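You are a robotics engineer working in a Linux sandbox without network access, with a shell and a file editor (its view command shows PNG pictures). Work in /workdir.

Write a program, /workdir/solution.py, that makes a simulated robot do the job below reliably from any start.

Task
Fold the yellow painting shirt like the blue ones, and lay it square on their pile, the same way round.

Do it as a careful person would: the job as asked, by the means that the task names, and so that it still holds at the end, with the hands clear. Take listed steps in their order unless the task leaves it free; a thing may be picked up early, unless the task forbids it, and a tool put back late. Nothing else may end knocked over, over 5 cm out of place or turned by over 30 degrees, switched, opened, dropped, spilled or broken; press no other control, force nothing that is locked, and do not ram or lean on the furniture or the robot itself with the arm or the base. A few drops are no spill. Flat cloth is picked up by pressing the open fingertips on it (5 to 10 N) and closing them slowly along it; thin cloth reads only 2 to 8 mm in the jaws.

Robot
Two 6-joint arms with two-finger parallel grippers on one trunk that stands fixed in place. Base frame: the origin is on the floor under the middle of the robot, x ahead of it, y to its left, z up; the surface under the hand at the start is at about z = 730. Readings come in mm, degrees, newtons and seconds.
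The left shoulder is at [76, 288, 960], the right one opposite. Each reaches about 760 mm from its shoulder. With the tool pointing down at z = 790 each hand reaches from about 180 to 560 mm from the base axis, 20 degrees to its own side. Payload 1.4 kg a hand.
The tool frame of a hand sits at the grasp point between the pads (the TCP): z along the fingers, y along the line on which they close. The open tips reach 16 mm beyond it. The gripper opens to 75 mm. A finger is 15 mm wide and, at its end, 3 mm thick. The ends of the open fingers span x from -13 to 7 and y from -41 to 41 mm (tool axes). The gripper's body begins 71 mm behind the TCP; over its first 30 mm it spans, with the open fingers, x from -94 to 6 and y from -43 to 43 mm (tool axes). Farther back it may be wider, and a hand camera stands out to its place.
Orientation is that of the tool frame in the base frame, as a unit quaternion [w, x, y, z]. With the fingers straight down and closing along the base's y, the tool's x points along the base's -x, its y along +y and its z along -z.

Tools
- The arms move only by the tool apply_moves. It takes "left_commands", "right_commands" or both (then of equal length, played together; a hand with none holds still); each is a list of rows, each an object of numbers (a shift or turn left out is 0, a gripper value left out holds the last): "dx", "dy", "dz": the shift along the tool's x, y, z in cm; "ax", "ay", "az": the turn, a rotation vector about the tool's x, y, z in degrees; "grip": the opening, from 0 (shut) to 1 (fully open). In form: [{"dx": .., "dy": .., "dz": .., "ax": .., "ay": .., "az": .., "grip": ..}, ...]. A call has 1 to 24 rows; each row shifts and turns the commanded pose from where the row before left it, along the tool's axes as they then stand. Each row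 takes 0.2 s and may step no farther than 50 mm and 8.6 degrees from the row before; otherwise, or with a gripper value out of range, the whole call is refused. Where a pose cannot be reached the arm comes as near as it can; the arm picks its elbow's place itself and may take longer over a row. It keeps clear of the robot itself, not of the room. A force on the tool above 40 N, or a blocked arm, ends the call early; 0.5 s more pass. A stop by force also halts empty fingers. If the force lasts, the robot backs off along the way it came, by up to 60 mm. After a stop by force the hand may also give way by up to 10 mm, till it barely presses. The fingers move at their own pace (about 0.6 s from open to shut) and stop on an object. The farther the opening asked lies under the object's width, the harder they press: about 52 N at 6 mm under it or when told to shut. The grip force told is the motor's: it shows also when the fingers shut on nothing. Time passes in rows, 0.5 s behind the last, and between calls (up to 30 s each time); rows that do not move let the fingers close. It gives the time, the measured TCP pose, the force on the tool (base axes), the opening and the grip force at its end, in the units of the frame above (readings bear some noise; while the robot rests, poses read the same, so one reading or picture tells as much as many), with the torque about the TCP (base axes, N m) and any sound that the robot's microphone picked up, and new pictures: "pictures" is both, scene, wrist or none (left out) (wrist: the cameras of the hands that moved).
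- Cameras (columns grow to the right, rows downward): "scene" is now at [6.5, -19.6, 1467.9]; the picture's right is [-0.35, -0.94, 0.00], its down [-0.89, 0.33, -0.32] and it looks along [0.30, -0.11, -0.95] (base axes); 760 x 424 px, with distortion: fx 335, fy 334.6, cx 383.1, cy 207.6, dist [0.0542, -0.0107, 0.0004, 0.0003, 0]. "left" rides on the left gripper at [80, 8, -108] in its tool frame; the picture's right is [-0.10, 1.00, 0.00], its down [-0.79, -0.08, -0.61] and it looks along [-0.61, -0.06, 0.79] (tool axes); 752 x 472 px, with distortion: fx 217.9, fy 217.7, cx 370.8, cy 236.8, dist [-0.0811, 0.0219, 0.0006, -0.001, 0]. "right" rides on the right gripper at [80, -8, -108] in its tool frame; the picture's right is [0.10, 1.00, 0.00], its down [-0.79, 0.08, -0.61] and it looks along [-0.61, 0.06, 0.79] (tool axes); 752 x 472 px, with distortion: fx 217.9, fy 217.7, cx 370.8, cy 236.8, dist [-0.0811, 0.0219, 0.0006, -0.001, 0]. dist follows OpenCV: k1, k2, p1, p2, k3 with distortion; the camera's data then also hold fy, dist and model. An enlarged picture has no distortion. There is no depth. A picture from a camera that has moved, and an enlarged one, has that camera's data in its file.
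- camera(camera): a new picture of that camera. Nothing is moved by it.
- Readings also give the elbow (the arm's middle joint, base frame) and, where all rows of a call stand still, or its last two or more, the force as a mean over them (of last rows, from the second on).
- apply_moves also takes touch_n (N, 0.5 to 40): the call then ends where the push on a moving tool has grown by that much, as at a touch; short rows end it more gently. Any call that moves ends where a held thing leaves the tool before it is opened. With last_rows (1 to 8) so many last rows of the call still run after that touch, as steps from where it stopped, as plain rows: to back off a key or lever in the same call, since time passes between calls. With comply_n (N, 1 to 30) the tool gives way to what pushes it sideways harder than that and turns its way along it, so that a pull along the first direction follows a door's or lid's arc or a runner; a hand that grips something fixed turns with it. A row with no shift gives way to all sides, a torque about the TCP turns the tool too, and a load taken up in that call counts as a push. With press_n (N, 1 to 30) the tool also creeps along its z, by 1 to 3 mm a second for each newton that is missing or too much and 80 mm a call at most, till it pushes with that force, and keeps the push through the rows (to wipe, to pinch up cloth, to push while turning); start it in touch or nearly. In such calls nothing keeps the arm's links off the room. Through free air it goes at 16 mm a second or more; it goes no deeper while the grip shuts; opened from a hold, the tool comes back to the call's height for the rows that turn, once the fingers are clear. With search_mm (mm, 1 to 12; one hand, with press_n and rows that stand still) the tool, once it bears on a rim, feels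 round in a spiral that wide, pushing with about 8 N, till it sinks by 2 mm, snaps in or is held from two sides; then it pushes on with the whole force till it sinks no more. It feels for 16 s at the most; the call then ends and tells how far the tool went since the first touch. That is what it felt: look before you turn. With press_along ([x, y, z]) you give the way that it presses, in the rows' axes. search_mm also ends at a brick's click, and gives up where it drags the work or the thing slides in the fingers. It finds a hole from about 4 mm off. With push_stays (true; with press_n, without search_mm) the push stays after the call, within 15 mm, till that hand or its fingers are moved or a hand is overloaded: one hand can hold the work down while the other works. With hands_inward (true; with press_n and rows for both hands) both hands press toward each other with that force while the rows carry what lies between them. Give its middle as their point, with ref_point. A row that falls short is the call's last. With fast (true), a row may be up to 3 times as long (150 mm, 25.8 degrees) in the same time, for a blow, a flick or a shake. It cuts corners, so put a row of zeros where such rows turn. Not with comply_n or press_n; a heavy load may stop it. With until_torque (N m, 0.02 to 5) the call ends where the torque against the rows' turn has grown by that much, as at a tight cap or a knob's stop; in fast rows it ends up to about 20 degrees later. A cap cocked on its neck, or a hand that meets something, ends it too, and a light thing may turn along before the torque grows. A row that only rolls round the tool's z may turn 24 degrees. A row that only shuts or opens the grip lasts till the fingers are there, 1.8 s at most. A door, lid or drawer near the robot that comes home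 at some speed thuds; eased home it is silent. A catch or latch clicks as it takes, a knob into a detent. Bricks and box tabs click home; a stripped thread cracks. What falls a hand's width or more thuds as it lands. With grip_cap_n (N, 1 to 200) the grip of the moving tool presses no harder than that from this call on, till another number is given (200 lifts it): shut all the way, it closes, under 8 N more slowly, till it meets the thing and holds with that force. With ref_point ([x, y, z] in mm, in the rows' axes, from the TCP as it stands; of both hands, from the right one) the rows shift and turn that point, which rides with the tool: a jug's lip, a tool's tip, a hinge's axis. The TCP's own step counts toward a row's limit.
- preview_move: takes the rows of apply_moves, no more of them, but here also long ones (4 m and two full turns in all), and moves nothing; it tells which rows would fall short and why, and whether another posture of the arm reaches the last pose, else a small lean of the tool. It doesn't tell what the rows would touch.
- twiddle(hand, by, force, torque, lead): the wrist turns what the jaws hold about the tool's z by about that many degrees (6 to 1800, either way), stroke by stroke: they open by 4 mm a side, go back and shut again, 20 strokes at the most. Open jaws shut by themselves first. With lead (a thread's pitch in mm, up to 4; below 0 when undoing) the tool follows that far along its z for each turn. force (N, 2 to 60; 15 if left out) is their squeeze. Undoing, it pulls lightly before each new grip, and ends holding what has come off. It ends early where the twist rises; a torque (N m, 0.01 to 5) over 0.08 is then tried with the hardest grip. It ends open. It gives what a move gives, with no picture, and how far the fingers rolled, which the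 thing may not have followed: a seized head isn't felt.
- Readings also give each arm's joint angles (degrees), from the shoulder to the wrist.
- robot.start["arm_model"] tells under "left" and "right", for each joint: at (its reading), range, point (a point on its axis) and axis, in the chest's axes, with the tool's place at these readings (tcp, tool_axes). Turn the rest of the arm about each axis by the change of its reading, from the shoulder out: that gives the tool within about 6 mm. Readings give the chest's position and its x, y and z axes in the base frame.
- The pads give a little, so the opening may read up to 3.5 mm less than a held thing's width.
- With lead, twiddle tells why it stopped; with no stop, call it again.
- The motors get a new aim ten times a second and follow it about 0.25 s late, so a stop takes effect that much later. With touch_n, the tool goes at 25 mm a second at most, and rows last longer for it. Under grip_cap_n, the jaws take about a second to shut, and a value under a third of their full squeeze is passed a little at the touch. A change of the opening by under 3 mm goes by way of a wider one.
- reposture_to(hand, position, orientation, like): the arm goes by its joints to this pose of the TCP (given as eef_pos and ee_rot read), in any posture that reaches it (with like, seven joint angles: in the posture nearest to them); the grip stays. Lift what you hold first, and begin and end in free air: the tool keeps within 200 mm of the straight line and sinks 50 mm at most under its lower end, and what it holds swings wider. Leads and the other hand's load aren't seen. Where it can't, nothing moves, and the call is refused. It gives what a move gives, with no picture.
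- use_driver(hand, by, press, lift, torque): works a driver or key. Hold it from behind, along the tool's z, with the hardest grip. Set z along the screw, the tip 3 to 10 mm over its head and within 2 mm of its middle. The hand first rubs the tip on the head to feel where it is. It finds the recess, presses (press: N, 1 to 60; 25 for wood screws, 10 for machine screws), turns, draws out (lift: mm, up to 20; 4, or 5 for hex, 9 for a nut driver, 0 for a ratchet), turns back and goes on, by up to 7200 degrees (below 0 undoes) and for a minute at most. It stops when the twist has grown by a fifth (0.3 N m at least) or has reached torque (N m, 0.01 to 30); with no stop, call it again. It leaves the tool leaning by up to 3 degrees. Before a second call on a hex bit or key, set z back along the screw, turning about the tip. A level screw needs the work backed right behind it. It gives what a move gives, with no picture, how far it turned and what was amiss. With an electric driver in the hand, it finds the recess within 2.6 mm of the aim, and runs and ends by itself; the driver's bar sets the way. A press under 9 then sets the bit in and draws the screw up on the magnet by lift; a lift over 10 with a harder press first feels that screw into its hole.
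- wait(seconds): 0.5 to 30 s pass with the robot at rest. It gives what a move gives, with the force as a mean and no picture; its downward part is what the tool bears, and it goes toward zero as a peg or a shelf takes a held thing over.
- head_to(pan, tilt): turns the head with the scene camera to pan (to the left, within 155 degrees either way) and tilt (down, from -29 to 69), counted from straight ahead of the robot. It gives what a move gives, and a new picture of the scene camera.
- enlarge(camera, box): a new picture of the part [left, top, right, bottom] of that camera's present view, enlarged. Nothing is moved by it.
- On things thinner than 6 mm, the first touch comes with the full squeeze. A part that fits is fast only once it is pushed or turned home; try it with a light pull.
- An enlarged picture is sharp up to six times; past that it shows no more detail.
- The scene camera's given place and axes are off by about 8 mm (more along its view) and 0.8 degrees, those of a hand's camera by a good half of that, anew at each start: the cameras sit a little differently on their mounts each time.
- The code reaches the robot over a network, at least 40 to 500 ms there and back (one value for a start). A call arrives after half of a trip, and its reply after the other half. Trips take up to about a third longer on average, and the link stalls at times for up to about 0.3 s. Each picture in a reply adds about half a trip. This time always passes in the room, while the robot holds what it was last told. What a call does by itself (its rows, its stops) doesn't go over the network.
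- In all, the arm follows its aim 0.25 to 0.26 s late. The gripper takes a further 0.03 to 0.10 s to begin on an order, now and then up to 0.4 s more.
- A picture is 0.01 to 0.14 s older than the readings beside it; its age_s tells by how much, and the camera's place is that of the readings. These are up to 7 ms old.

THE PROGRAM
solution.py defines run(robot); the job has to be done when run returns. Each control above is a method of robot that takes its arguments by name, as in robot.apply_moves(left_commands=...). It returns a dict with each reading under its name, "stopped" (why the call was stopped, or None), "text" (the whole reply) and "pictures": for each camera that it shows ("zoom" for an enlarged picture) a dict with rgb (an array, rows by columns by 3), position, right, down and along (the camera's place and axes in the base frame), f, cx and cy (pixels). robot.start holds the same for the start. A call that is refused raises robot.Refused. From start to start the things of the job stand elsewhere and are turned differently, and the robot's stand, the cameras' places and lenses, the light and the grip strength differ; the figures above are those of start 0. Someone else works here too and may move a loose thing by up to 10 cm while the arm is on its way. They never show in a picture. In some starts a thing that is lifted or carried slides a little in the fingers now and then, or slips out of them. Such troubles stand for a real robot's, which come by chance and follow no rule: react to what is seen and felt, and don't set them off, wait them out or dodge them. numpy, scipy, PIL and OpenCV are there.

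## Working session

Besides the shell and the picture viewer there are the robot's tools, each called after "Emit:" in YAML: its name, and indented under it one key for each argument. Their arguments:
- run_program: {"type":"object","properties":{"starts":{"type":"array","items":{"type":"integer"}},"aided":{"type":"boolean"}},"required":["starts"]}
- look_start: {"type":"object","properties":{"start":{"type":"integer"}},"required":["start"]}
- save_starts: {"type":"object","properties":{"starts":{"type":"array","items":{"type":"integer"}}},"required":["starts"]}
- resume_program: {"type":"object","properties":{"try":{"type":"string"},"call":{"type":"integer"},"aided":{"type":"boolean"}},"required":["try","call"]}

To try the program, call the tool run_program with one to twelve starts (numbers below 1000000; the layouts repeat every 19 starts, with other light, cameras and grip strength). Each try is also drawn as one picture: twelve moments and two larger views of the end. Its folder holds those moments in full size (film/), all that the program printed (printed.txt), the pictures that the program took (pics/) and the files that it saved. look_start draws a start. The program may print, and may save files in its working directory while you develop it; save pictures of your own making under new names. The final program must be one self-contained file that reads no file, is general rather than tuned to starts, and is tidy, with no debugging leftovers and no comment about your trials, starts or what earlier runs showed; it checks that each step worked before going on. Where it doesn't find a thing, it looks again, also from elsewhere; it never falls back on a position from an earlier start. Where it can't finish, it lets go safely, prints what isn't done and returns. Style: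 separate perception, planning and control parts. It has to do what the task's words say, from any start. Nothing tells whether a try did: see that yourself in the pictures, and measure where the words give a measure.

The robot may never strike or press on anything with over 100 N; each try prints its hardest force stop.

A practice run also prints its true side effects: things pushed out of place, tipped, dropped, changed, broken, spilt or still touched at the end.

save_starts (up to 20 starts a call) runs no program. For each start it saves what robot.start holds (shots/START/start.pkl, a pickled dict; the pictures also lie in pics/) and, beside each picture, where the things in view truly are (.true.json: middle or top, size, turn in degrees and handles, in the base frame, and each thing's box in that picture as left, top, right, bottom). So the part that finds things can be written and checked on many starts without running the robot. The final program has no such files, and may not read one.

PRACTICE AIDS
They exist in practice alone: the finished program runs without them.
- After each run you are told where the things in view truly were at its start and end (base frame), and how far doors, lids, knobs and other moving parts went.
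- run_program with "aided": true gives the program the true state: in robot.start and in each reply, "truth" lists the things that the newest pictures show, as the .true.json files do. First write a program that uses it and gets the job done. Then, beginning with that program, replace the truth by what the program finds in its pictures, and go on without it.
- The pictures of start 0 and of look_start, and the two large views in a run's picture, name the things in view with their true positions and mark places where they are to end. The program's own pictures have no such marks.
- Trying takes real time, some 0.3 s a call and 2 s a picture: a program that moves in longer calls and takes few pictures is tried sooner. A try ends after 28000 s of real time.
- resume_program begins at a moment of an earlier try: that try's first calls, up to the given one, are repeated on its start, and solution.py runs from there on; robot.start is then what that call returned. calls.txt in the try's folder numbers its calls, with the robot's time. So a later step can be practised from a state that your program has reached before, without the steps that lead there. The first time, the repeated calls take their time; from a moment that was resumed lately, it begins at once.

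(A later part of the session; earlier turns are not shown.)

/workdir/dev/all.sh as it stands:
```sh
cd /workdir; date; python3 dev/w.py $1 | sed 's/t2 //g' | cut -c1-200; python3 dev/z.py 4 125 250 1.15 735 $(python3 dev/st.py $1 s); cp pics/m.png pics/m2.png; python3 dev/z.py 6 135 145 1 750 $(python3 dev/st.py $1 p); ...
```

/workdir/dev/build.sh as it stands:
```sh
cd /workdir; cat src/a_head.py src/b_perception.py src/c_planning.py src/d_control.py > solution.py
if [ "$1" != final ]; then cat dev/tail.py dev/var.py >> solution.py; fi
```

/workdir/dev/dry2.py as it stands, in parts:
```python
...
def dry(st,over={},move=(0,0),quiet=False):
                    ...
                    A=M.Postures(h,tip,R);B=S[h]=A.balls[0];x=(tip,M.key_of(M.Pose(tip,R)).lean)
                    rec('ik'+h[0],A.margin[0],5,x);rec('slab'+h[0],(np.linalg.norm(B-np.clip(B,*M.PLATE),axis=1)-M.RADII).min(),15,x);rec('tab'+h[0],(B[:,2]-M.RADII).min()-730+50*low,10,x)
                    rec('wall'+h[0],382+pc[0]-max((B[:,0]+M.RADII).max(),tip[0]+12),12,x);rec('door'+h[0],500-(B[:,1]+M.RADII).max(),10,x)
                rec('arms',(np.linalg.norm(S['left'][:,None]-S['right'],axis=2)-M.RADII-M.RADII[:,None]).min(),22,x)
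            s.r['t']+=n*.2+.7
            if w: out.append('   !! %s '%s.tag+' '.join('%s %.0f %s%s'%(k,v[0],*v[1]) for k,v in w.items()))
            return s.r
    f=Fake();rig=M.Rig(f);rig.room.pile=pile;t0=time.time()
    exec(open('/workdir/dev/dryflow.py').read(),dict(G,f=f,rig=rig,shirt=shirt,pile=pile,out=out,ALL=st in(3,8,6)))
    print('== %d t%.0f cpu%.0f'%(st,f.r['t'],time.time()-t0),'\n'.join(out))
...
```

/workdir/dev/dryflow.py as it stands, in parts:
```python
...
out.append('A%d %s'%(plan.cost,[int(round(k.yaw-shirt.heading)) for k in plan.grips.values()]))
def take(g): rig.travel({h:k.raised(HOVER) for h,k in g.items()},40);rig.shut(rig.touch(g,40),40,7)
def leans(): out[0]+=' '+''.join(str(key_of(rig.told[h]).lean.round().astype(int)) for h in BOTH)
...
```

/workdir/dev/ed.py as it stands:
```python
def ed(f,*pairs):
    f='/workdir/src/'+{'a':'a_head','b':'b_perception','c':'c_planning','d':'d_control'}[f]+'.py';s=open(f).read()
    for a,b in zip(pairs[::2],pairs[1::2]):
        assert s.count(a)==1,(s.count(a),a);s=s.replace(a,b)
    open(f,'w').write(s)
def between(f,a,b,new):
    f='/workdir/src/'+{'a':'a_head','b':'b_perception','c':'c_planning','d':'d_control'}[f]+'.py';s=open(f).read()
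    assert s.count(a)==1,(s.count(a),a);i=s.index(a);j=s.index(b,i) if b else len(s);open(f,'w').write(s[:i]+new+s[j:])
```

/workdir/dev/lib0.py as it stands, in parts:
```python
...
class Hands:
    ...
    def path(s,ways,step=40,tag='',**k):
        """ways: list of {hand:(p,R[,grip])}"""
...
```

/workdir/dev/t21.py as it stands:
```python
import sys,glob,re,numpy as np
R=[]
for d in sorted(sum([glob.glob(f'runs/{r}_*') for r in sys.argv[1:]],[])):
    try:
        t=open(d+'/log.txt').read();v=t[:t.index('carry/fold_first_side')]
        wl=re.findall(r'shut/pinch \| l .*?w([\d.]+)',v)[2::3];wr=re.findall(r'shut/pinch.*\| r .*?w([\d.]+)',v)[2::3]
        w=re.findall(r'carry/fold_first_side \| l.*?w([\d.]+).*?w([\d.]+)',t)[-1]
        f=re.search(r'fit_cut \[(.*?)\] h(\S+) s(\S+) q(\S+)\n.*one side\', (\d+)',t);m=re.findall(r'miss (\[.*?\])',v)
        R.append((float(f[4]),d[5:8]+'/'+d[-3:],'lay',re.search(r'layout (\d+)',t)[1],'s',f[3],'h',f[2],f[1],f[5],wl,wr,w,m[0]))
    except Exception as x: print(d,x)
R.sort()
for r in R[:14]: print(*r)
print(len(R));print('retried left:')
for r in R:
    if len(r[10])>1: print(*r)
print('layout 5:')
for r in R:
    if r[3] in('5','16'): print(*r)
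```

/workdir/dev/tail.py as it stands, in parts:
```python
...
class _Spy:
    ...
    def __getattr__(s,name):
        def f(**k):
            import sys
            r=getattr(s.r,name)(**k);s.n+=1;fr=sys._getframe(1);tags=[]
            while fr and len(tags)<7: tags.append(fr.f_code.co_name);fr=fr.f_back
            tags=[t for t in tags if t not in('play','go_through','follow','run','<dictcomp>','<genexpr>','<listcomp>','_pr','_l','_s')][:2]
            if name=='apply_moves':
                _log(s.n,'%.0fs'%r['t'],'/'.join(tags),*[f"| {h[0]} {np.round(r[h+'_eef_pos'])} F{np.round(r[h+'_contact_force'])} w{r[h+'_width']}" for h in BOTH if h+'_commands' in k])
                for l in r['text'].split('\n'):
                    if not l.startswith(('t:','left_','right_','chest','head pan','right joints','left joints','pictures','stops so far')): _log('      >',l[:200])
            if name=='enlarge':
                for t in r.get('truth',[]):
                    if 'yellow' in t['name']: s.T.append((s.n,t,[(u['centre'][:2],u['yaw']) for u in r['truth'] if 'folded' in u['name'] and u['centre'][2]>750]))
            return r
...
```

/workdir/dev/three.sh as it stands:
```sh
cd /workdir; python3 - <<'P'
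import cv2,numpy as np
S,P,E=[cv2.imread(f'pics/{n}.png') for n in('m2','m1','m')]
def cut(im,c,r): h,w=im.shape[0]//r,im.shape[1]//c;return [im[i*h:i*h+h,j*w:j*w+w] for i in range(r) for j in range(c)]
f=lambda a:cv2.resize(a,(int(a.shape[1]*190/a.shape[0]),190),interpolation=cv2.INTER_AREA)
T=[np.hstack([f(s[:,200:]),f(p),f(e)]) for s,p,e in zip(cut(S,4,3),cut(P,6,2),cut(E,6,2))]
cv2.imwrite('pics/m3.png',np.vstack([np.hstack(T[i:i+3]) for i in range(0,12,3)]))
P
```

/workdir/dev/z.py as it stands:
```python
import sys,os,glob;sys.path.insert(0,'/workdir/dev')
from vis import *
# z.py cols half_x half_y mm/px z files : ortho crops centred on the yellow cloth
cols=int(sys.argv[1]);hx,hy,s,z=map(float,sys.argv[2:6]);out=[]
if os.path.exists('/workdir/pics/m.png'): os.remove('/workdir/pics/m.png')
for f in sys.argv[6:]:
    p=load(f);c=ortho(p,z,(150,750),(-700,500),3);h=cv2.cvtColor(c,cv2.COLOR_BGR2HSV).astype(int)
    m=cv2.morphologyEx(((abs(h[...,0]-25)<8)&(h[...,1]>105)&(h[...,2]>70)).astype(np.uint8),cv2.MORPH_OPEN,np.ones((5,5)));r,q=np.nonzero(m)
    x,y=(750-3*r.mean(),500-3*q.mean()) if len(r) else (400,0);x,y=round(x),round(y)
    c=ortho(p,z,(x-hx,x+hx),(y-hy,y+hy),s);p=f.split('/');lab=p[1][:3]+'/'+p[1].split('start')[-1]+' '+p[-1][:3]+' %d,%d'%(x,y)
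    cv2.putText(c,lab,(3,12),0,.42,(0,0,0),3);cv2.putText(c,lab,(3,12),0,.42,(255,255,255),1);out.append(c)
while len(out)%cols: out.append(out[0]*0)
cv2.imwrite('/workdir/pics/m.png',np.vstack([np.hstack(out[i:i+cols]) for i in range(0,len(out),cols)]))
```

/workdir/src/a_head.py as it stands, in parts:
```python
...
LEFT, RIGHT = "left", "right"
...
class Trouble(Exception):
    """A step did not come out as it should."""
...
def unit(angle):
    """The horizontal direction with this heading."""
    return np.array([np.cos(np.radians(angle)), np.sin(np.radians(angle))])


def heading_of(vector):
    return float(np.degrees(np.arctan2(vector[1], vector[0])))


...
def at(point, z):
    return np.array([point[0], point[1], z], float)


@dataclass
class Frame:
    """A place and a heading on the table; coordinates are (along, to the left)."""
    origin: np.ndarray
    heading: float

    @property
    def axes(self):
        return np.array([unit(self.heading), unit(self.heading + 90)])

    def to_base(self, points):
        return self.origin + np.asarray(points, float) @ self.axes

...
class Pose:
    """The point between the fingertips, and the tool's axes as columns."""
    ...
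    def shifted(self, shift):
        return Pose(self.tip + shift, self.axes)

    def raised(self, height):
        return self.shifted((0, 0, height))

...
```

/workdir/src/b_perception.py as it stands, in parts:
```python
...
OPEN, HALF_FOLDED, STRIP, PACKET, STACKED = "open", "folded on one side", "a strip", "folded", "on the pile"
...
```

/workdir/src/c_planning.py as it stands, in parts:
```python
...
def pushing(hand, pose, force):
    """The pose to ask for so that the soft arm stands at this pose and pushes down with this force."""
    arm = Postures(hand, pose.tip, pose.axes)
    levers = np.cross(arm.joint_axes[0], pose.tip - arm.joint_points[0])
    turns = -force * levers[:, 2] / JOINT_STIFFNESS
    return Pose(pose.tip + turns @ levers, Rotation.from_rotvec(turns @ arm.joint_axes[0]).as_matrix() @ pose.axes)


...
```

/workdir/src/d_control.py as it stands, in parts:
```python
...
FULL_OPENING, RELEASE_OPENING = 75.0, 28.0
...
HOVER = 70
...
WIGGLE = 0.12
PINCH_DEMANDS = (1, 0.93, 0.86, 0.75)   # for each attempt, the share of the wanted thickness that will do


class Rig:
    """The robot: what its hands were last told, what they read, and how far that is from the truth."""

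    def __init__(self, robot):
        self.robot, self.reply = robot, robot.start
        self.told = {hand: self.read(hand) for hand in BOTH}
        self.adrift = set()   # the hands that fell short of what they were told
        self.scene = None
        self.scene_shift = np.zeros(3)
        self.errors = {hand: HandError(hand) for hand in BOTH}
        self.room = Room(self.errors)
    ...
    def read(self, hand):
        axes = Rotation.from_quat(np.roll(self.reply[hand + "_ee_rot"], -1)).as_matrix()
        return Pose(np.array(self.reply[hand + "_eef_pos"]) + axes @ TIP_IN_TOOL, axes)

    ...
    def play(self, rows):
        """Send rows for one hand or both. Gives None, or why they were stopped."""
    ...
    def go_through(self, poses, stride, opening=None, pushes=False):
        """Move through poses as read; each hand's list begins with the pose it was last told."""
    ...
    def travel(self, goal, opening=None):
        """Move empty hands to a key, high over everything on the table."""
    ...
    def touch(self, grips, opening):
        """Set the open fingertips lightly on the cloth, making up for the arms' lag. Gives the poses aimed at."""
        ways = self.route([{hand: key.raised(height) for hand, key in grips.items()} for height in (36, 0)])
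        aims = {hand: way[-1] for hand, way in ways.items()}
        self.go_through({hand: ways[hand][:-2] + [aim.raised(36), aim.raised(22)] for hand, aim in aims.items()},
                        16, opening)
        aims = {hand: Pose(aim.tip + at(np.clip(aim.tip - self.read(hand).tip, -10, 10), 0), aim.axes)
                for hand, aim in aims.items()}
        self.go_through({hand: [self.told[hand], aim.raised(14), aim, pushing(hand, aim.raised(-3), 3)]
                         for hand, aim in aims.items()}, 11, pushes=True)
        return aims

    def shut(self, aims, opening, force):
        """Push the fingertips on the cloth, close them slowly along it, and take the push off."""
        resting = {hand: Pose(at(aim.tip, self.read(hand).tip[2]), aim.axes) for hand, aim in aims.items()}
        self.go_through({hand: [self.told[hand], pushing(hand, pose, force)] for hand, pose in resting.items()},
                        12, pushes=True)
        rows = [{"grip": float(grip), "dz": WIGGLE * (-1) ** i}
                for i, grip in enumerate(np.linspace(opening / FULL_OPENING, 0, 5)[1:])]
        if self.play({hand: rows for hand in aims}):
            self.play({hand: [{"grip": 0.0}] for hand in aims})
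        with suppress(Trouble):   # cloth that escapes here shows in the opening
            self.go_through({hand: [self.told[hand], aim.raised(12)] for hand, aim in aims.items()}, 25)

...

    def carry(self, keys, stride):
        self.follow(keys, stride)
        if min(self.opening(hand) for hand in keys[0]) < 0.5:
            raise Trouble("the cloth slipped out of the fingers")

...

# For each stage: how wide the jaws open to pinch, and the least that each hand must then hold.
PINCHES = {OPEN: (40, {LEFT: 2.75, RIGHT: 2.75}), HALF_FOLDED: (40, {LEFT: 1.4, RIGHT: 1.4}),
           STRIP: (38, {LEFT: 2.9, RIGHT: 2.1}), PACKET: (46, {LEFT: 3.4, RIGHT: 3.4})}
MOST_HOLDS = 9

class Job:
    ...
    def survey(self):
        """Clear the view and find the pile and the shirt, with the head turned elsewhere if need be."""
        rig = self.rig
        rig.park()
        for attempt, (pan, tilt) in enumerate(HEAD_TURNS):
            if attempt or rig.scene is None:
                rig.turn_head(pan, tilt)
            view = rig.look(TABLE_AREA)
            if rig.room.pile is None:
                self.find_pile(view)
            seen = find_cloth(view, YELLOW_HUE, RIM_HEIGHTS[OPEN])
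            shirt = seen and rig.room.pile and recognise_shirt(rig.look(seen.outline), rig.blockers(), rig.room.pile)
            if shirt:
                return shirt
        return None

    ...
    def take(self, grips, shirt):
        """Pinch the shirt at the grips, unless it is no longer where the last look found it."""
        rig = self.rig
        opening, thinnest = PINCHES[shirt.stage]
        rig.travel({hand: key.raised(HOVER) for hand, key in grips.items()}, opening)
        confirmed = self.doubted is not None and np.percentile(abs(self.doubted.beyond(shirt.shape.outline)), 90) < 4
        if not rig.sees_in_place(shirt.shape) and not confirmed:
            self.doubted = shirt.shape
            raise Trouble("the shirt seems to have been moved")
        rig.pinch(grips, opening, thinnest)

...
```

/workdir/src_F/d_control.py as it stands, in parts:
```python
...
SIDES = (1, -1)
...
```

```bash
cd /workdir && cp dev/var.py dev/var50.py && python3 - <<'EOF'
import sys,re;sys.path.insert(0,'dev')
from ed import ed
s=open('src/d_control.py').read()
a=s.index('    def shut(self');b=s.index('    def carry(self')
s=s[:a]+'''    def slide_jaws(self, resting, force, first, last):
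        """Push the resting fingertips on the cloth, move them slowly from one opening to another, and ease off."""
        self.go_through({hand: [self.told[hand], pushing(hand, pose, force)] for hand, (pose, _) in resting.items()},
                        12, pushes=True)
        rows = [{"grip": float(opening / FULL_OPENING), "dz": WIGGLE * (-1) ** i}
                for i, opening in enumerate(np.linspace(first, last, 5)[1:])]
        if self.play({hand: rows for hand in resting}):
            self.play({hand: [{"grip": last / FULL_OPENING}] for hand in resting})
        with suppress(Trouble):   # cloth that escapes here shows in the opening
            self.go_through({hand: [self.told[hand], lifted] for hand, (_, lifted) in resting.items()}, 25)

    def pinch(self, grips, manner):
        """Pinch up cloth at both grips. A hand that got too little spreads it out again and makes a new attempt."""
        between = at(unit(heading_of(grips[RIGHT].tip - grips[LEFT].tip)), 0)
        for attempt, share in enumerate(PINCH_DEMANDS):
            opening, step = manner.opening + attempt * manner.widening, attempt % 2 * manner.sidestep * between
            resting = self.touch({hand: key.shifted(-SIDES[hand] * step) for hand, key in grips.items()}, opening)
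            self.slide_jaws(resting, PINCH_FORCE + attempt, opening, 0)
            grips = {hand: key for hand, key in grips.items() if self.opening(hand) < share * manner.thinnest[hand]}
            if not grips:
                return
            self.slide_jaws({hand: resting[hand] for hand in grips}, SPREAD_FORCE, 0, opening)
        raise Trouble("the cloth could not be pinched up")

'''+s[b:]
open('src/d_control.py','w').write(s)
ed('d','''        """Set the open fingertips lightly on the cloth, making up for the arms' lag. Gives the poses aimed at."""''',
'''        """Set the open fingertips lightly on the cloth, making up for the arms' lag.

        Gives for each hand the pose in which it rests there, and one just above.
        """''',
'''        return aims
''','''        return {hand: (Pose(at(aim.tip, self.read(hand).tip[2]), aim.axes), aim.raised(12))
                for hand, aim in aims.items()}
''',
'''PINCH_DEMANDS = (''','''PINCH_FORCE, SPREAD_FORCE = 7, 6
PINCH_DEMANDS = (''',
'''

class Rig:''','''

@dataclass
class Pinch:
    """A manner of pinching: how wide the jaws open, and the least that each hand must then hold."""
    opening: float
    thinnest: dict
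    widening: float = 0   # of the jaws, at each new attempt
    sidestep: float = 0   # toward the other hand, at every other attempt


class Rig:''',
'''# For each stage: how wide the jaws open to pinch, and the least that each hand must then hold.
PINCHES = {OPEN: (40, {LEFT: 2.75, RIGHT: 2.75}), HALF_FOLDED: (40, {LEFT: 1.4, RIGHT: 1.4}),
           STRIP: (38, {LEFT: 2.9, RIGHT: 2.1}), PACKET: (46, {LEFT: 3.4, RIGHT: 3.4})}
''','''PINCHES = {OPEN: Pinch(40, {LEFT: 2.98, RIGHT: 2.98}, sidestep=8),
           HALF_FOLDED: Pinch(40, {LEFT: 2.55, RIGHT: 3.05}, sidestep=8),
           STRIP: Pinch(38, {LEFT: 2.9, RIGHT: 2.1}, widening=5),
           PACKET: Pinch(46, {LEFT: 3.4, RIGHT: 3.4}, widening=5)}
''',
'''        rig = self.rig
        opening, thinnest = PINCHES[shirt.stage]
        rig.travel({hand: key.raised(HOVER) for hand, key in grips.items()}, opening)''',
'''        rig, manner = self.rig, PINCHES[shirt.stage]
        rig.travel({hand: key.raised(HOVER) for hand, key in grips.items()}, manner.opening)''',
'rig.pinch(grips, opening, thinnest)','rig.pinch(grips, manner)')
t=open('dev/tail.py').read()
t=t.replace("tags=[t for t in tags if","tags=[t.replace('slide_jaws','shut' if (sys._getframe(2).f_locals.get('last',0)==0 and sys._getframe(3).f_locals.get('last',0)==0 and sys._getframe(4).f_locals.get('last',0)==0) else 'spread') if t=='slide_jaws' else t for t in tags]\n            tags=[t for t in tags if")
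open('dev/tail.py','w').write(t)
t=open('dev/dryflow.py').read()
t=t.replace("rig.shut(rig.touch(g,40),40,7)","r=rig.touch(g,40);rig.slide_jaws(r,7,40,0);rig.slide_jaws(r,6,0,40);rig.pinch(g,PINCHES[OPEN])")
open('dev/dryflow.py','w').write(t)
EOF
echo "_VARIANTS={}" > dev/var.py; sh dev/build.sh && python3 -c "import solution" && H=1234 sh dev/dryall.sh 0 14; python3 --version
```

```text
== 0 t152 cpu39 A906 [24, 0] [14 -7][5 0] |  (372 -97 [0 0])(254 83 [0 0]) [-19   2][-10  15] [-19   2][-10  15] |  (426 -20 [ 38 -14])(529 36 [19 14]) [ 41 -43][30  0] [ 33 -51][48 10] | T (436 -22 [ 33 -13])(574 46 [17 17]) [ -1 -73][ 38 -13] [ -8 -70][ 38 -13]
== 14 t153 cpu39 A1720 [24, 24] [14 -7][5 1] |  (372 -97 [0 0])(254 83 [0 0]) [-19   2][-10  15] [-19   2][-10  15] |  (426 -20 [ 38 -14])(529 36 [19 14]) [ 41 -43][30  0] [ 33 -51][48 10] | T (436 -22 [ 33 -13])(574 46 [17 17]) [  7 -63][ 13 -11] [  7 -63][ 4 -9]
Python 3.13.15
```

Emit:
run_program:
  starts: [2014,138,501,1002,508,502,402,214,125,504,131,499]
  aided: true

```text
start 2014: the program ran to its end; ended at 160 s after 88 calls; force stops 0; side effects: none; picture: runs/051_start2014/film.png
truly, at the start (base frame, mm): yellow painting shirt middle [406.0, -83.0, 732.0], its own corners (two of the hem, then the upper outer ends) [[167.0, 73.0, 732.0], [182.0, -260.0, 732.0], [532.0, -330.0, 733.0], [509.0, 174.0, 733.0]], the middle of its top edge [609.0, -74.0, 732.0], 100% lying open; folded painting shirt middle [308.0, -483.0, 761.0], turned -89.0 degrees; folded painting shirt middle [306.0, -480.0, 740.0], turned -91.0 degrees
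truly, at the end (base frame, mm): yellow painting shirt middle [293.0, -475.0, 784.0], its own corners (two of the hem, then the upper outer ends) [[360.0, -450.0, 781.0], [365.0, -486.0, 781.0], [339.0, -417.0, 791.0], [335.0, -478.0, 776.0]], the middle of its top edge [414.0, -467.0, 773.0], 28% lying open; folded painting shirt middle [307.0, -484.0, 761.0], turned -89.0 degrees; folded painting shirt middle [306.0, -480.0, 740.0], turned -91.0 degrees
truly, parts that move: door lever turns from 0 (shut) to 40 (open) degrees: -0 at the start, -0 to -0 on the way, -0 at the end
Done: the shirt lies folded on the pile.

start 138: the program ran to its end; ended at 198 s after 97 calls; force stops 0; side effects: none; picture: runs/051_start138/film.png
truly, at the start (base frame, mm): yellow painting shirt middle [488.0, 107.0, 732.0], its own corners (two of the hem, then the upper outer ends) [[242.0, 251.0, 732.0], [274.0, -80.0, 732.0], [626.0, -133.0, 733.0], [578.0, 369.0, 733.0]], the middle of its top edge [690.0, 127.0, 732.0], 100% lying open; folded painting shirt middle [408.0, -383.0, 761.0], turned -89.0 degrees; folded painting shirt middle [406.0, -380.0, 740.0], turned -91.0 degrees; door lever middle [89.0, 601.0, 1021.0], turned to -0.0 degrees (shut 0.0, open 40.0)
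truly, at the end (base frame, mm): yellow painting shirt middle [396.0, -380.0, 783.0], its own corners (two of the hem, then the upper outer ends) [[465.0, -331.0, 783.0], [473.0, -395.0, 785.0], [432.0, -317.0, 795.0], [449.0, -422.0, 782.0]], the middle of its top edge [515.0, -372.0, 773.0], 27% lying open; folded painting shirt middle [408.0, -383.0, 761.0], turned -89.0 degrees; folded painting shirt middle [406.0, -380.0, 740.0], turned -91.0 degrees
truly, parts that move: door lever turns from 0 (shut) to 40 (open) degrees: -0 at the start, -0 to -0 on the way, -0 at the end
Done: the shirt lies folded on the pile.

start 501: the program ran to its end; ended at 170 s after 98 calls; force stops 0; side effects: none; picture: runs/051_start501/film.png
truly, at the start (base frame, mm): yellow painting shirt middle [420.0, 84.0, 732.0], its own corners (two of the hem, then the upper outer ends) [[179.0, 237.0, 732.0], [199.0, -96.0, 732.0], [549.0, -161.0, 733.0], [520.0, 343.0, 733.0]], the middle of its top edge [623.0, 96.0, 732.0], 100% lying open; folded painting shirt middle [358.0, -383.0, 761.0], turned -89.0 degrees; folded painting shirt middle [356.0, -380.0, 740.0], turned -91.0 degrees
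truly, at the end (base frame, mm): yellow painting shirt middle [343.0, -383.0, 785.0], its own corners (two of the hem, then the upper outer ends) [[420.0, -349.0, 782.0], [425.0, -392.0, 785.0], [398.0, -327.0, 796.0], [315.0, -379.0, 786.0]], the middle of its top edge [460.0, -378.0, 773.0], 27% lying open; folded painting shirt middle [358.0, -383.0, 761.0], turned -89.0 degrees; folded painting shirt middle [356.0, -380.0, 740.0], turned -91.0 degrees
truly, parts that move: door lever turns from 0 (shut) to 40 (open) degrees: -0 at the start, -0 to -0 on the way, -0 at the end
Done: the shirt lies folded on the pile.

start 1002: the program ran to its end; ended at 175 s after 96 calls; force stops 0; side effects: none; picture: runs/051_start1002/film.png
truly, at the start (base frame, mm): yellow painting shirt middle [470.0, 62.0, 732.0], its own corners (two of the hem, then the upper outer ends) [[217.0, 193.0, 732.0], [265.0, -136.0, 732.0], [620.0, -171.0, 733.0], [547.0, 328.0, 733.0]], the middle of its top edge [671.0, 91.0, 732.0], 100% lying open; folded painting shirt middle [358.0, -383.0, 761.0], turned -89.0 degrees; folded painting shirt middle [356.0, -380.0, 740.0], turned -91.0 degrees
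truly, at the end (base frame, mm): yellow painting shirt middle [344.0, -376.0, 783.0], its own corners (two of the hem, then the upper outer ends) [[418.0, -331.0, 780.0], [427.0, -379.0, 781.0], [396.0, -330.0, 786.0], [397.0, -409.0, 781.0]], the middle of its top edge [460.0, -371.0, 773.0], 28% lying open; folded painting shirt middle [358.0, -383.0, 761.0], turned -89.0 degrees; folded painting shirt middle [356.0, -380.0, 740.0], turned -91.0 degrees
truly, parts that move: door lever turns from 0 (shut) to 40 (open) degrees: -0 at the start, -0 to -0 on the way, -0 at the end
Done: the shirt lies folded on the pile.

start 508: the program ran to its end; ended at 174 s after 97 calls; force stops 0; side effects: none; picture: runs/051_start508/film.png
truly, at the start (base frame, mm): yellow painting shirt middle [470.0, 62.0, 732.0], its own corners (two of the hem, then the upper outer ends) [[217.0, 193.0, 732.0], [265.0, -136.0, 732.0], [620.0, -171.0, 733.0], [547.0, 328.0, 733.0]], the middle of its top edge [671.0, 91.0, 732.0], 100% lying open; folded painting shirt middle [358.0, -383.0, 761.0], turned -89.0 degrees; folded painting shirt middle [356.0, -380.0, 740.0], turned -91.0 degrees
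truly, at the end (base frame, mm): yellow painting shirt middle [345.0, -384.0, 784.0], its own corners (two of the hem, then the upper outer ends) [[420.0, -367.0, 780.0], [425.0, -405.0, 786.0], [393.0, -331.0, 787.0], [387.0, -422.0, 780.0]], the middle of its top edge [457.0, -391.0, 773.0], 26% lying open; folded painting shirt middle [358.0, -383.0, 761.0], turned -89.0 degrees; folded painting shirt middle [356.0, -380.0, 740.0], turned -91.0 degrees
truly, parts that move: door lever turns from 0 (shut) to 40 (open) degrees: -0 at the start, -0 to -0 on the way, -0 at the end
Done: the shirt lies folded on the pile.

start 502: the program ran to its end; ended at 188 s after 97 calls; force stops 0; side effects: none; picture: runs/051_start502/film.png
truly, at the start (base frame, mm): yellow painting shirt middle [461.0, 57.0, 732.0], its own corners (two of the hem, then the upper outer ends) [[225.0, 217.0, 732.0], [235.0, -116.0, 732.0], [583.0, -192.0, 733.0], [568.0, 313.0, 733.0]], the middle of its top edge [664.0, 63.0, 732.0], 100% lying open; folded painting shirt middle [358.0, -383.0, 761.0], turned -89.0 degrees; folded painting shirt middle [356.0, -380.0, 740.0], turned -91.0 degrees
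truly, at the end (base frame, mm): yellow painting shirt middle [344.0, -384.0, 783.0], its own corners (two of the hem, then the upper outer ends) [[413.0, -365.0, 780.0], [411.0, -405.0, 785.0], [399.0, -336.0, 786.0], [388.0, -417.0, 780.0]], the middle of its top edge [465.0, -382.0, 773.0], 29% lying open; folded painting shirt middle [358.0, -383.0, 761.0], turned -89.0 degrees; folded painting shirt middle [356.0, -380.0, 740.0], turned -91.0 degrees
truly, parts that move: door lever turns from 0 (shut) to 40 (open) degrees: -0 at the start, -0 to -0 on the way, -0 at the end
Done: the shirt lies folded on the pile.

start 402: the program ran to its end; ended at 181 s after 98 calls; force stops 0; side effects: none; picture: runs/051_start402/film.png
truly, at the start (base frame, mm): yellow painting shirt middle [490.0, 10.0, 732.0], its own corners (two of the hem, then the upper outer ends) [[261.0, 180.0, 732.0], [256.0, -153.0, 732.0], [601.0, -244.0, 733.0], [608.0, 260.0, 733.0]], the middle of its top edge [693.0, 7.0, 732.0], 100% lying open; folded painting shirt middle [358.0, -483.0, 761.0], turned -89.0 degrees; folded painting shirt middle [356.0, -480.0, 740.0], turned -91.0 degrees
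truly, at the end (base frame, mm): yellow painting shirt middle [348.0, -475.0, 784.0], its own corners (two of the hem, then the upper outer ends) [[416.0, -452.0, 781.0], [416.0, -494.0, 783.0], [393.0, -420.0, 786.0], [399.0, -499.0, 781.0]], the middle of its top edge [469.0, -483.0, 773.0], 28% lying open; folded painting shirt middle [357.0, -485.0, 761.0], turned -90.0 degrees; folded painting shirt middle [356.0, -480.0, 740.0], turned -92.0 degrees
truly, parts that move: door lever turns from 0 (shut) to 40 (open) degrees: -0 at the start, -0 to -0 on the way, -0 at the end
Done: the shirt lies folded on the pile.

start 214: the program ran to its end; ended at 173 s after 97 calls; force stops 0; side effects: none; picture: runs/051_start214/film.png
truly, at the start (base frame, mm): yellow painting shirt middle [488.0, 108.0, 732.0], its own corners (two of the hem, then the upper outer ends) [[242.0, 251.0, 732.0], [274.0, -80.0, 732.0], [626.0, -133.0, 733.0], [578.0, 370.0, 733.0]], the middle of its top edge [690.0, 127.0, 732.0], 100% lying open; folded painting shirt middle [408.0, -383.0, 761.0], turned -89.0 degrees; folded painting shirt middle [406.0, -380.0, 740.0], turned -91.0 degrees
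truly, at the end (base frame, mm): yellow painting shirt middle [395.0, -379.0, 783.0], its own corners (two of the hem, then the upper outer ends) [[461.0, -357.0, 781.0], [475.0, -389.0, 784.0], [436.0, -321.0, 785.0], [445.0, -409.0, 781.0]], the middle of its top edge [514.0, -373.0, 773.0], 28% lying open; folded painting shirt middle [408.0, -383.0, 761.0], turned -89.0 degrees; folded painting shirt middle [406.0, -380.0, 740.0], turned -91.0 degrees
truly, parts that move: door lever turns from 0 (shut) to 40 (open) degrees: -0 at the start, -0 to -0 on the way, -0 at the end
Done: the shirt lies folded on the pile.

start 125: the program ran to its end; ended at 171 s after 89 calls; force stops 0; side effects: none; picture: runs/051_start125/film.png
truly, at the start (base frame, mm): yellow painting shirt middle [443.0, 35.0, 732.0], its own corners (two of the hem, then the upper outer ends) [[226.0, 220.0, 732.0], [199.0, -112.0, 732.0], [537.0, -225.0, 733.0], [578.0, 278.0, 733.0]], the middle of its top edge [645.0, 19.0, 732.0], 100% lying open; folded painting shirt middle [358.0, -383.0, 761.0], turned -89.0 degrees; folded painting shirt middle [356.0, -380.0, 740.0], turned -91.0 degrees
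truly, at the end (base frame, mm): yellow painting shirt middle [346.0, -387.0, 784.0], its own corners (two of the hem, then the upper outer ends) [[413.0, -392.0, 780.0], [414.0, -415.0, 784.0], [400.0, -339.0, 789.0], [379.0, -400.0, 776.0]], the middle of its top edge [462.0, -402.0, 773.0], 28% lying open; folded painting shirt middle [358.0, -383.0, 761.0], turned -89.0 degrees; folded painting shirt middle [356.0, -380.0, 740.0], turned -91.0 degrees
truly, parts that move: door lever turns from 0 (shut) to 40 (open) degrees: -0 at the start, -0 to -0 on the way, -0 at the end
Done: the shirt lies folded on the pile.

start 504: the program ran to its end; ended at 162 s after 89 calls; force stops 0; side effects: none; picture: runs/051_start504/film.png
truly, at the start (base frame, mm): yellow painting shirt middle [447.0, 97.0, 732.0], its own corners (two of the hem, then the upper outer ends) [[247.0, 300.0, 732.0], [191.0, -29.0, 732.0], [518.0, -171.0, 733.0], [602.0, 327.0, 733.0]], the middle of its top edge [647.0, 63.0, 732.0], 100% lying open; folded painting shirt middle [358.0, -333.0, 761.0], turned -89.0 degrees; folded painting shirt middle [356.0, -330.0, 740.0], turned -91.0 degrees
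truly, at the end (base frame, mm): yellow painting shirt middle [345.0, -333.0, 784.0], its own corners (two of the hem, then the upper outer ends) [[416.0, -318.0, 782.0], [412.0, -365.0, 786.0], [399.0, -283.0, 788.0], [391.0, -353.0, 777.0]], the middle of its top edge [461.0, -324.0, 773.0], 27% lying open; folded painting shirt middle [358.0, -333.0, 761.0], turned -89.0 degrees; folded painting shirt middle [356.0, -330.0, 740.0], turned -91.0 degrees
truly, parts that move: door lever turns from 0 (shut) to 40 (open) degrees: -0 at the start, -0 to -0 on the way, -0 at the end
Done: the shirt lies folded on the pile.

start 131: the program ran to its end; ended at 207 s after 105 calls; force stops 0; side effects: none; picture: runs/051_start131/film.png
truly, at the start (base frame, mm): yellow painting shirt middle [460.0, 155.0, 732.0], its own corners (two of the hem, then the upper outer ends) [[240.0, 336.0, 732.0], [219.0, 4.0, 732.0], [559.0, -104.0, 733.0], [591.0, 400.0, 733.0]], the middle of its top edge [663.0, 143.0, 732.0], 100% lying open; folded painting shirt middle [358.0, -333.0, 761.0], turned -89.0 degrees; folded painting shirt middle [356.0, -330.0, 740.0], turned -91.0 degrees
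truly, at the end (base frame, mm): yellow painting shirt middle [337.0, -329.0, 784.0], its own corners (two of the hem, then the upper outer ends) [[391.0, -301.0, 780.0], [400.0, -335.0, 778.0], [386.0, -274.0, 793.0], [391.0, -357.0, 780.0]], the middle of its top edge [459.0, -321.0, 773.0], 29% lying open; folded painting shirt middle [356.0, -335.0, 761.0], turned -90.0 degrees; folded painting shirt middle [356.0, -330.0, 740.0], turned -91.0 degrees
truly, parts that move: door lever turns from 0 (shut) to 40 (open) degrees: -0 at the start, -0 to -0 on the way, -0 at the end
Done: the shirt lies folded on the pile.

start 499: the program ran to its end; ended at 212 s after 97 calls; force stops 0; side effects: none; picture: runs/051_start499/film.png
truly, at the start (base frame, mm): yellow painting shirt middle [488.0, 107.0, 732.0], its own corners (two of the hem, then the upper outer ends) [[242.0, 251.0, 732.0], [274.0, -80.0, 732.0], [626.0, -133.0, 733.0], [578.0, 369.0, 733.0]], the middle of its top edge [690.0, 127.0, 732.0], 100% lying open; folded painting shirt middle [408.0, -383.0, 761.0], turned -89.0 degrees; folded painting shirt middle [406.0, -380.0, 740.0], turned -91.0 degrees
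truly, at the end (base frame, mm): yellow painting shirt middle [392.0, -378.0, 783.0], its own corners (two of the hem, then the upper outer ends) [[463.0, -332.0, 779.0], [474.0, -360.0, 779.0], [430.0, -321.0, 786.0], [447.0, -358.0, 782.0]], the middle of its top edge [505.0, -375.0, 773.0], 27% lying open; folded painting shirt middle [408.0, -383.0, 761.0], turned -89.0 degrees; folded painting shirt middle [406.0, -380.0, 740.0], turned -91.0 degrees
truly, parts that move: door lever turns from 0 (shut) to 40 (open) degrees: -0 at the start, -0 to -0 on the way, -0 at the end
Done: the shirt lies folded on the pile.
```

```bash
cd /workdir && python3 dev/t21.py 051 | head -12 | cut -c1-110; sh dev/all.sh 051; sh dev/three.sh; python3 dev/judge.py 051
```

```text
0.83 051/014 lay 0 s 0.966 h -97.7 542.  250.9 112901 ['3.8'] ['3.5'] ('3.5', '3.2') [-3.   2.1 -4.2]
0.85 051/499 lay 5 s 0.971 h -99.3 546.5 234.  113971 ['3.0'] ['3.5'] ('2.8', '3.0') [-0.6 -0.5  5.2]
0.86 051/131 lay 17 s 0.978 h -97.7 539.5 236.  115944 ['4.2'] ['2.9', '3.4'] ('3.6', '3.2') [-1.3 -1.3  5.2]
0.88 051/138 lay 5 s 0.974 h -96.5 536.6 236.6 114493 ['3.0'] ['3.3'] ('2.7', '3.3') [-0.1 -0.4  5.1]
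0.88 051/508 lay 14 s 0.966 h -97.2 534.9 245.7 114102 ['3.6'] ['3.3'] ('3.3', '3.0') [-0.9  0.3  3.2]
0.89 051/214 lay 5 s 0.980 h -98.1 537.7 237.  116457 ['3.7'] ['3.4'] ('3.4', '3.1') [-0.3  0.2  4.6]
0.9 051/402 lay 3 s 0.969 h -97.1 534.8 237.8 113785 ['3.7'] ['3.3'] ('3.5', '3.3') [-1.4 -3.1  5.7]
0.91 051/501 lay 7 s 0.973 h -95.9 535.1 243.4 115670 ['4.3'] ['3.5'] ('3.8', '3.4') [-0.9 -0.3  5.3]
0.93 051/002 lay 14 s 0.975 h -97.8 537.  243.6 115781 ['4.2'] ['3.6'] ('3.6', '3.1') [-0.2  0.2  3. ]
0.93 051/125 lay 11 s 0.978 h -96.8 535.7 248.1 115552 ['4.1'] ['3.5'] ('3.8', '3.5') [-0.9 -1.   6.2]
0.96 051/502 lay 8 s 0.982 h -97.2 537.7 244.5 117079 ['4.0'] ['3.0'] ('3.6', '2.8') [-0.1 -2.4  5.7]
0.96 051/504 lay 10 s 0.975 h -97.5 541.6 253.8 114825 ['4.1'] ['3.7'] ('3.7', '3.4') [ 0.2 -0.7  4.1]
1002: l4.2 r3.6, || || l3.9 r3.4, || h-97.7 426x175 l2.3 r3.1, l3.9, || h84.5 226x181 l6.2 r6.5, || h3.4 210x193 
125: l4.1 r3.5, || || l4.1 r3.5, || h-98.1 424x178 l3.0 r3.5, || h92.0 224x180 l7.6 r5.7, || h-0.5 209x181 
131: l4.2 r2.9, r3.4, || || l3.6 r3.6, || h-98.9 426x172 l2.7 r4.5, l4.3, || h90.7 237x179 l7.2 r5.6, || h7.2 220x183 
138: l3.0 r3.3, || || l3.3 r3.6, || h-99.5 420x170 l2.4 r3.9, l3.3, || h85.9 229x177 l5.7 r6.9, || h5.2 214x185 
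2014: l3.8 r3.5, || || l3.8 r3.8, || h-98.3 423x172 l3.5 r4.9, || h87.6 230x175 l7.2 r7.0, || h3.7 216x191 
214: l3.7 r3.4, || || l3.7 r3.1, || h-98.8 426x176 l1.7 r3.4, l4.1, || h84.1 227x180 l7.1 r7.1, || h6.4 210x185 
402: l3.7 r3.3, || || l3.3 r3.5, || h-99.1 423x173 l2.4 r4.0, l4.4, || h88.7 233x172 l7.7 r4.4, || h2.7 216x186 
499: l3.0 r3.5, || || l3.5 r3.0, r3.2, || h-101.8 421x166 l3.2 r3.7, || h84.5 224x179 l7.1 r4.6, || h7.5 206x185 
501: l4.3 r3.5, || || l3.5 r2.4, r2.9, || h-95.6 423x166 l3.5 r2.9, || h92.7 222x170 l6.6 r8.0, || h5.3 211x182 
502: l4.0 r3.0, || || l3.4 r3.6, || h-98.7 424x177 l2.0 r3.8, l4.0, || h90.5 231x178 l7.6 r7.2, || h0.6 220x187 
504: l4.1 r3.7, || || l3.4 r3.4, || h-101.8 424x168 l3.1 r3.4, || h88.1 228x179 l7.1 r5.1, || h2.3 213x182 
508: l3.6 r3.3, || || l4.0 r4.0, || h-98.8 423x173 l2.6 r4.0, l5.0, || h82.9 223x177 l5.3 r7.6, || h0.6 211x178 
t125 pile 213x187 shirt 209x180 full [226. 191.] turn -2 worst corner 15 out 7 collar 13
t131 pile 213x188 shirt 219x182 full [241. 188.] turn +6 worst corner 16 out 8 collar 12
t138 pile 214x189 shirt 213x185 full [231. 191.] turn +3 worst corner 11 out 4 collar 12
t214 pile 212x188 shirt 210x185 full [228. 196.] turn +5 worst corner 15 out 6 collar 12
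t402 pile 213x188 shirt 216x186 full [234. 194.] turn +2 worst corner 13 out 4 collar 14
t499 pile 211x185 shirt 205x185 full [225. 197.] turn +7 worst corner 15 out 10 collar 13
t501 pile 215x190 shirt 211x181 full [229. 188.] turn +5 worst corner 16 out 4 collar 14
t502 pile 214x189 shirt 219x186 full [237. 194.] turn +0 worst corner 9 out 4 collar 13
t504 pile 212x187 shirt 213x181 full [235. 192.] turn +2 worst corner 12 out 7 collar 13
t508 pile 213x187 shirt 210x177 full [226. 185.] turn +0 worst corner 12 out 4 collar 13
1002 pile 213x188 shirt 210x192 full [226. 204.] turn +3 worst corner 10 out 7 collar 12
2014 pile 213x187 shirt 216x191 full [230. 198.] turn +4 worst corner 10 out 4 collar 10
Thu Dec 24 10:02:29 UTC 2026
```

View /workdir/pics/m3.png

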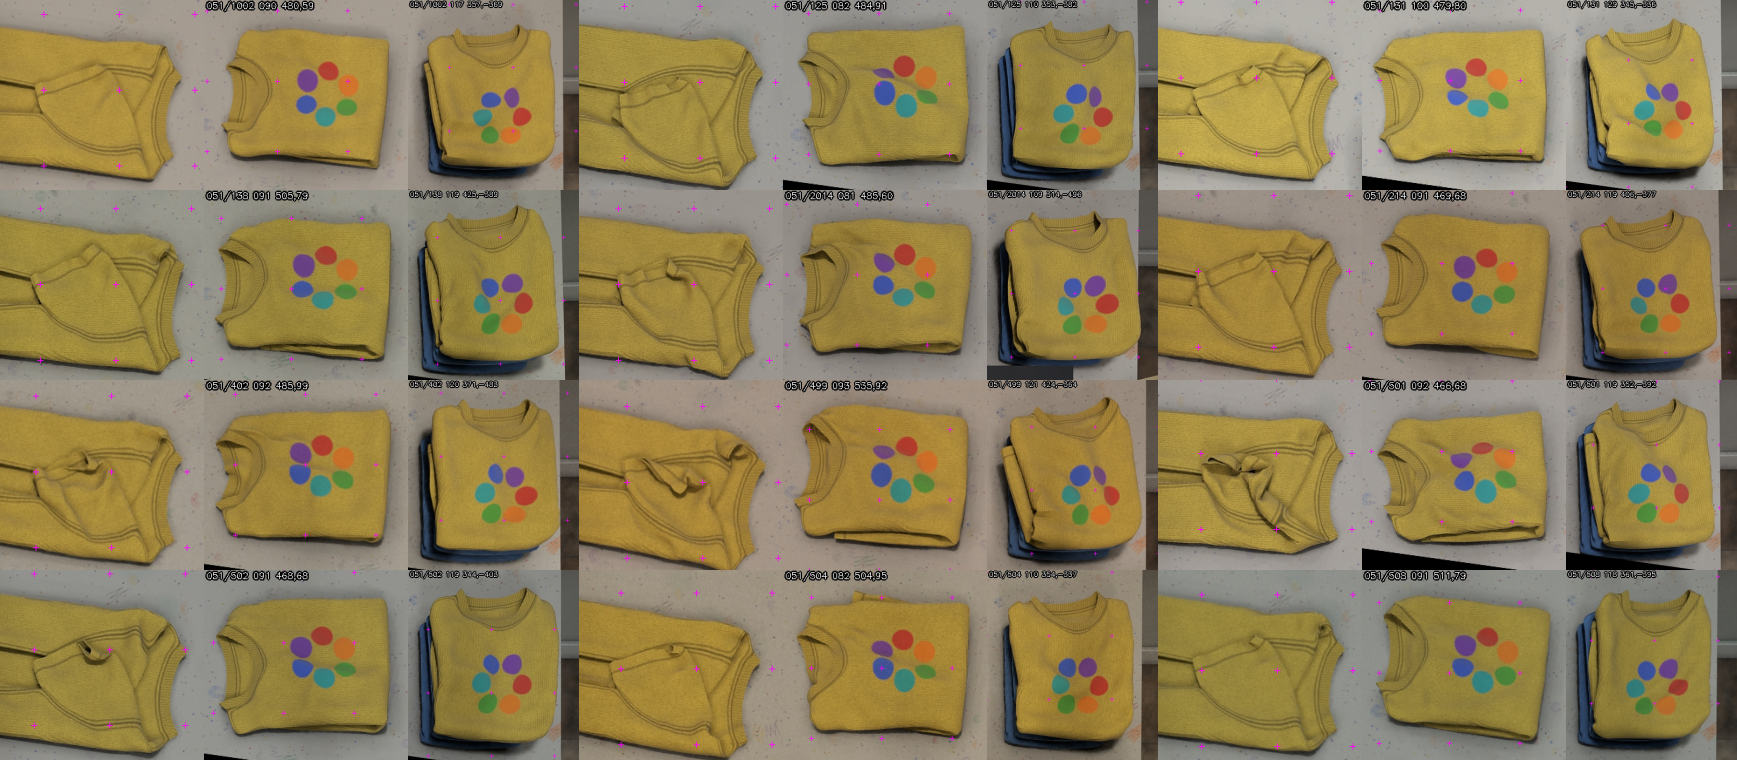

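```bash
cd /workdir && python3 - <<'EOF'
import sys,re;sys.path.insert(0,'dev')
from ed import ed
ed('d','HALF_FOLDED: Pinch(40, {LEFT: 2.55, RIGHT: 3.05}, sidestep=8)','HALF_FOLDED: Pinch(40, {LEFT: 2.55, RIGHT: 2.85})')
EOF
sh dev/build.sh final && python3 -c "import solution" && awk 'length>120' solution.py; python3 -m pyflakes solution.py 2>&1 | head; mkdir -p src_P9 && cp src/*.py src_P9/ && cp solution.py dev/final_052.py; diff dev/final_046.py solution.py | grep '^>' | cut -c3-
```

```text
python3.13: No module named pyflakes
PINCH_FORCE, SPREAD_FORCE = 7, 6
@dataclass
class Pinch:
    """A manner of pinching: how wide the jaws open, and the least that each hand must then hold."""
    opening: float
    thinnest: dict
    widening: float = 0   # of the jaws, at each new attempt
    sidestep: float = 0   # toward the other hand, at every other attempt


        """Set the open fingertips lightly on the cloth, making up for the arms' lag.

        Gives for each hand the pose in which it rests there, and one just above.
        """
        return {hand: (Pose(at(aim.tip, self.read(hand).tip[2]), aim.axes), aim.raised(12))
                for hand, aim in aims.items()}
    def slide_jaws(self, resting, force, first, last):
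        """Push the resting fingertips on the cloth, move them slowly from one opening to another, and ease off."""
        self.go_through({hand: [self.told[hand], pushing(hand, pose, force)] for hand, (pose, _) in resting.items()},
        rows = [{"grip": float(opening / FULL_OPENING), "dz": WIGGLE * (-1) ** i}
                for i, opening in enumerate(np.linspace(first, last, 5)[1:])]
        if self.play({hand: rows for hand in resting}):
            self.play({hand: [{"grip": last / FULL_OPENING}] for hand in resting})
            self.go_through({hand: [self.told[hand], lifted] for hand, (_, lifted) in resting.items()}, 25)
    def pinch(self, grips, manner):
        """Pinch up cloth at both grips. A hand that got too little spreads it out again and makes a new attempt."""
        between = at(unit(heading_of(grips[RIGHT].tip - grips[LEFT].tip)), 0)
            opening, step = manner.opening + attempt * manner.widening, attempt % 2 * manner.sidestep * between
            resting = self.touch({hand: key.shifted(-SIDES[hand] * step) for hand, key in grips.items()}, opening)
            self.slide_jaws(resting, PINCH_FORCE + attempt, opening, 0)
            grips = {hand: key for hand, key in grips.items() if self.opening(hand) < share * manner.thinnest[hand]}
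            self.slide_jaws({hand: resting[hand] for hand in grips}, SPREAD_FORCE, 0, opening)
PINCHES = {OPEN: Pinch(40, {LEFT: 2.98, RIGHT: 2.98}, sidestep=8),
           HALF_FOLDED: Pinch(40, {LEFT: 2.55, RIGHT: 2.85}),
           STRIP: Pinch(38, {LEFT: 2.9, RIGHT: 2.1}, widening=5),
           PACKET: Pinch(46, {LEFT: 3.4, RIGHT: 3.4}, widening=5)}
        rig, manner = self.rig, PINCHES[shirt.stage]
        rig.travel({hand: key.raised(HOVER) for hand, key in grips.items()}, manner.opening)
        rig.pinch(grips, manner)
```

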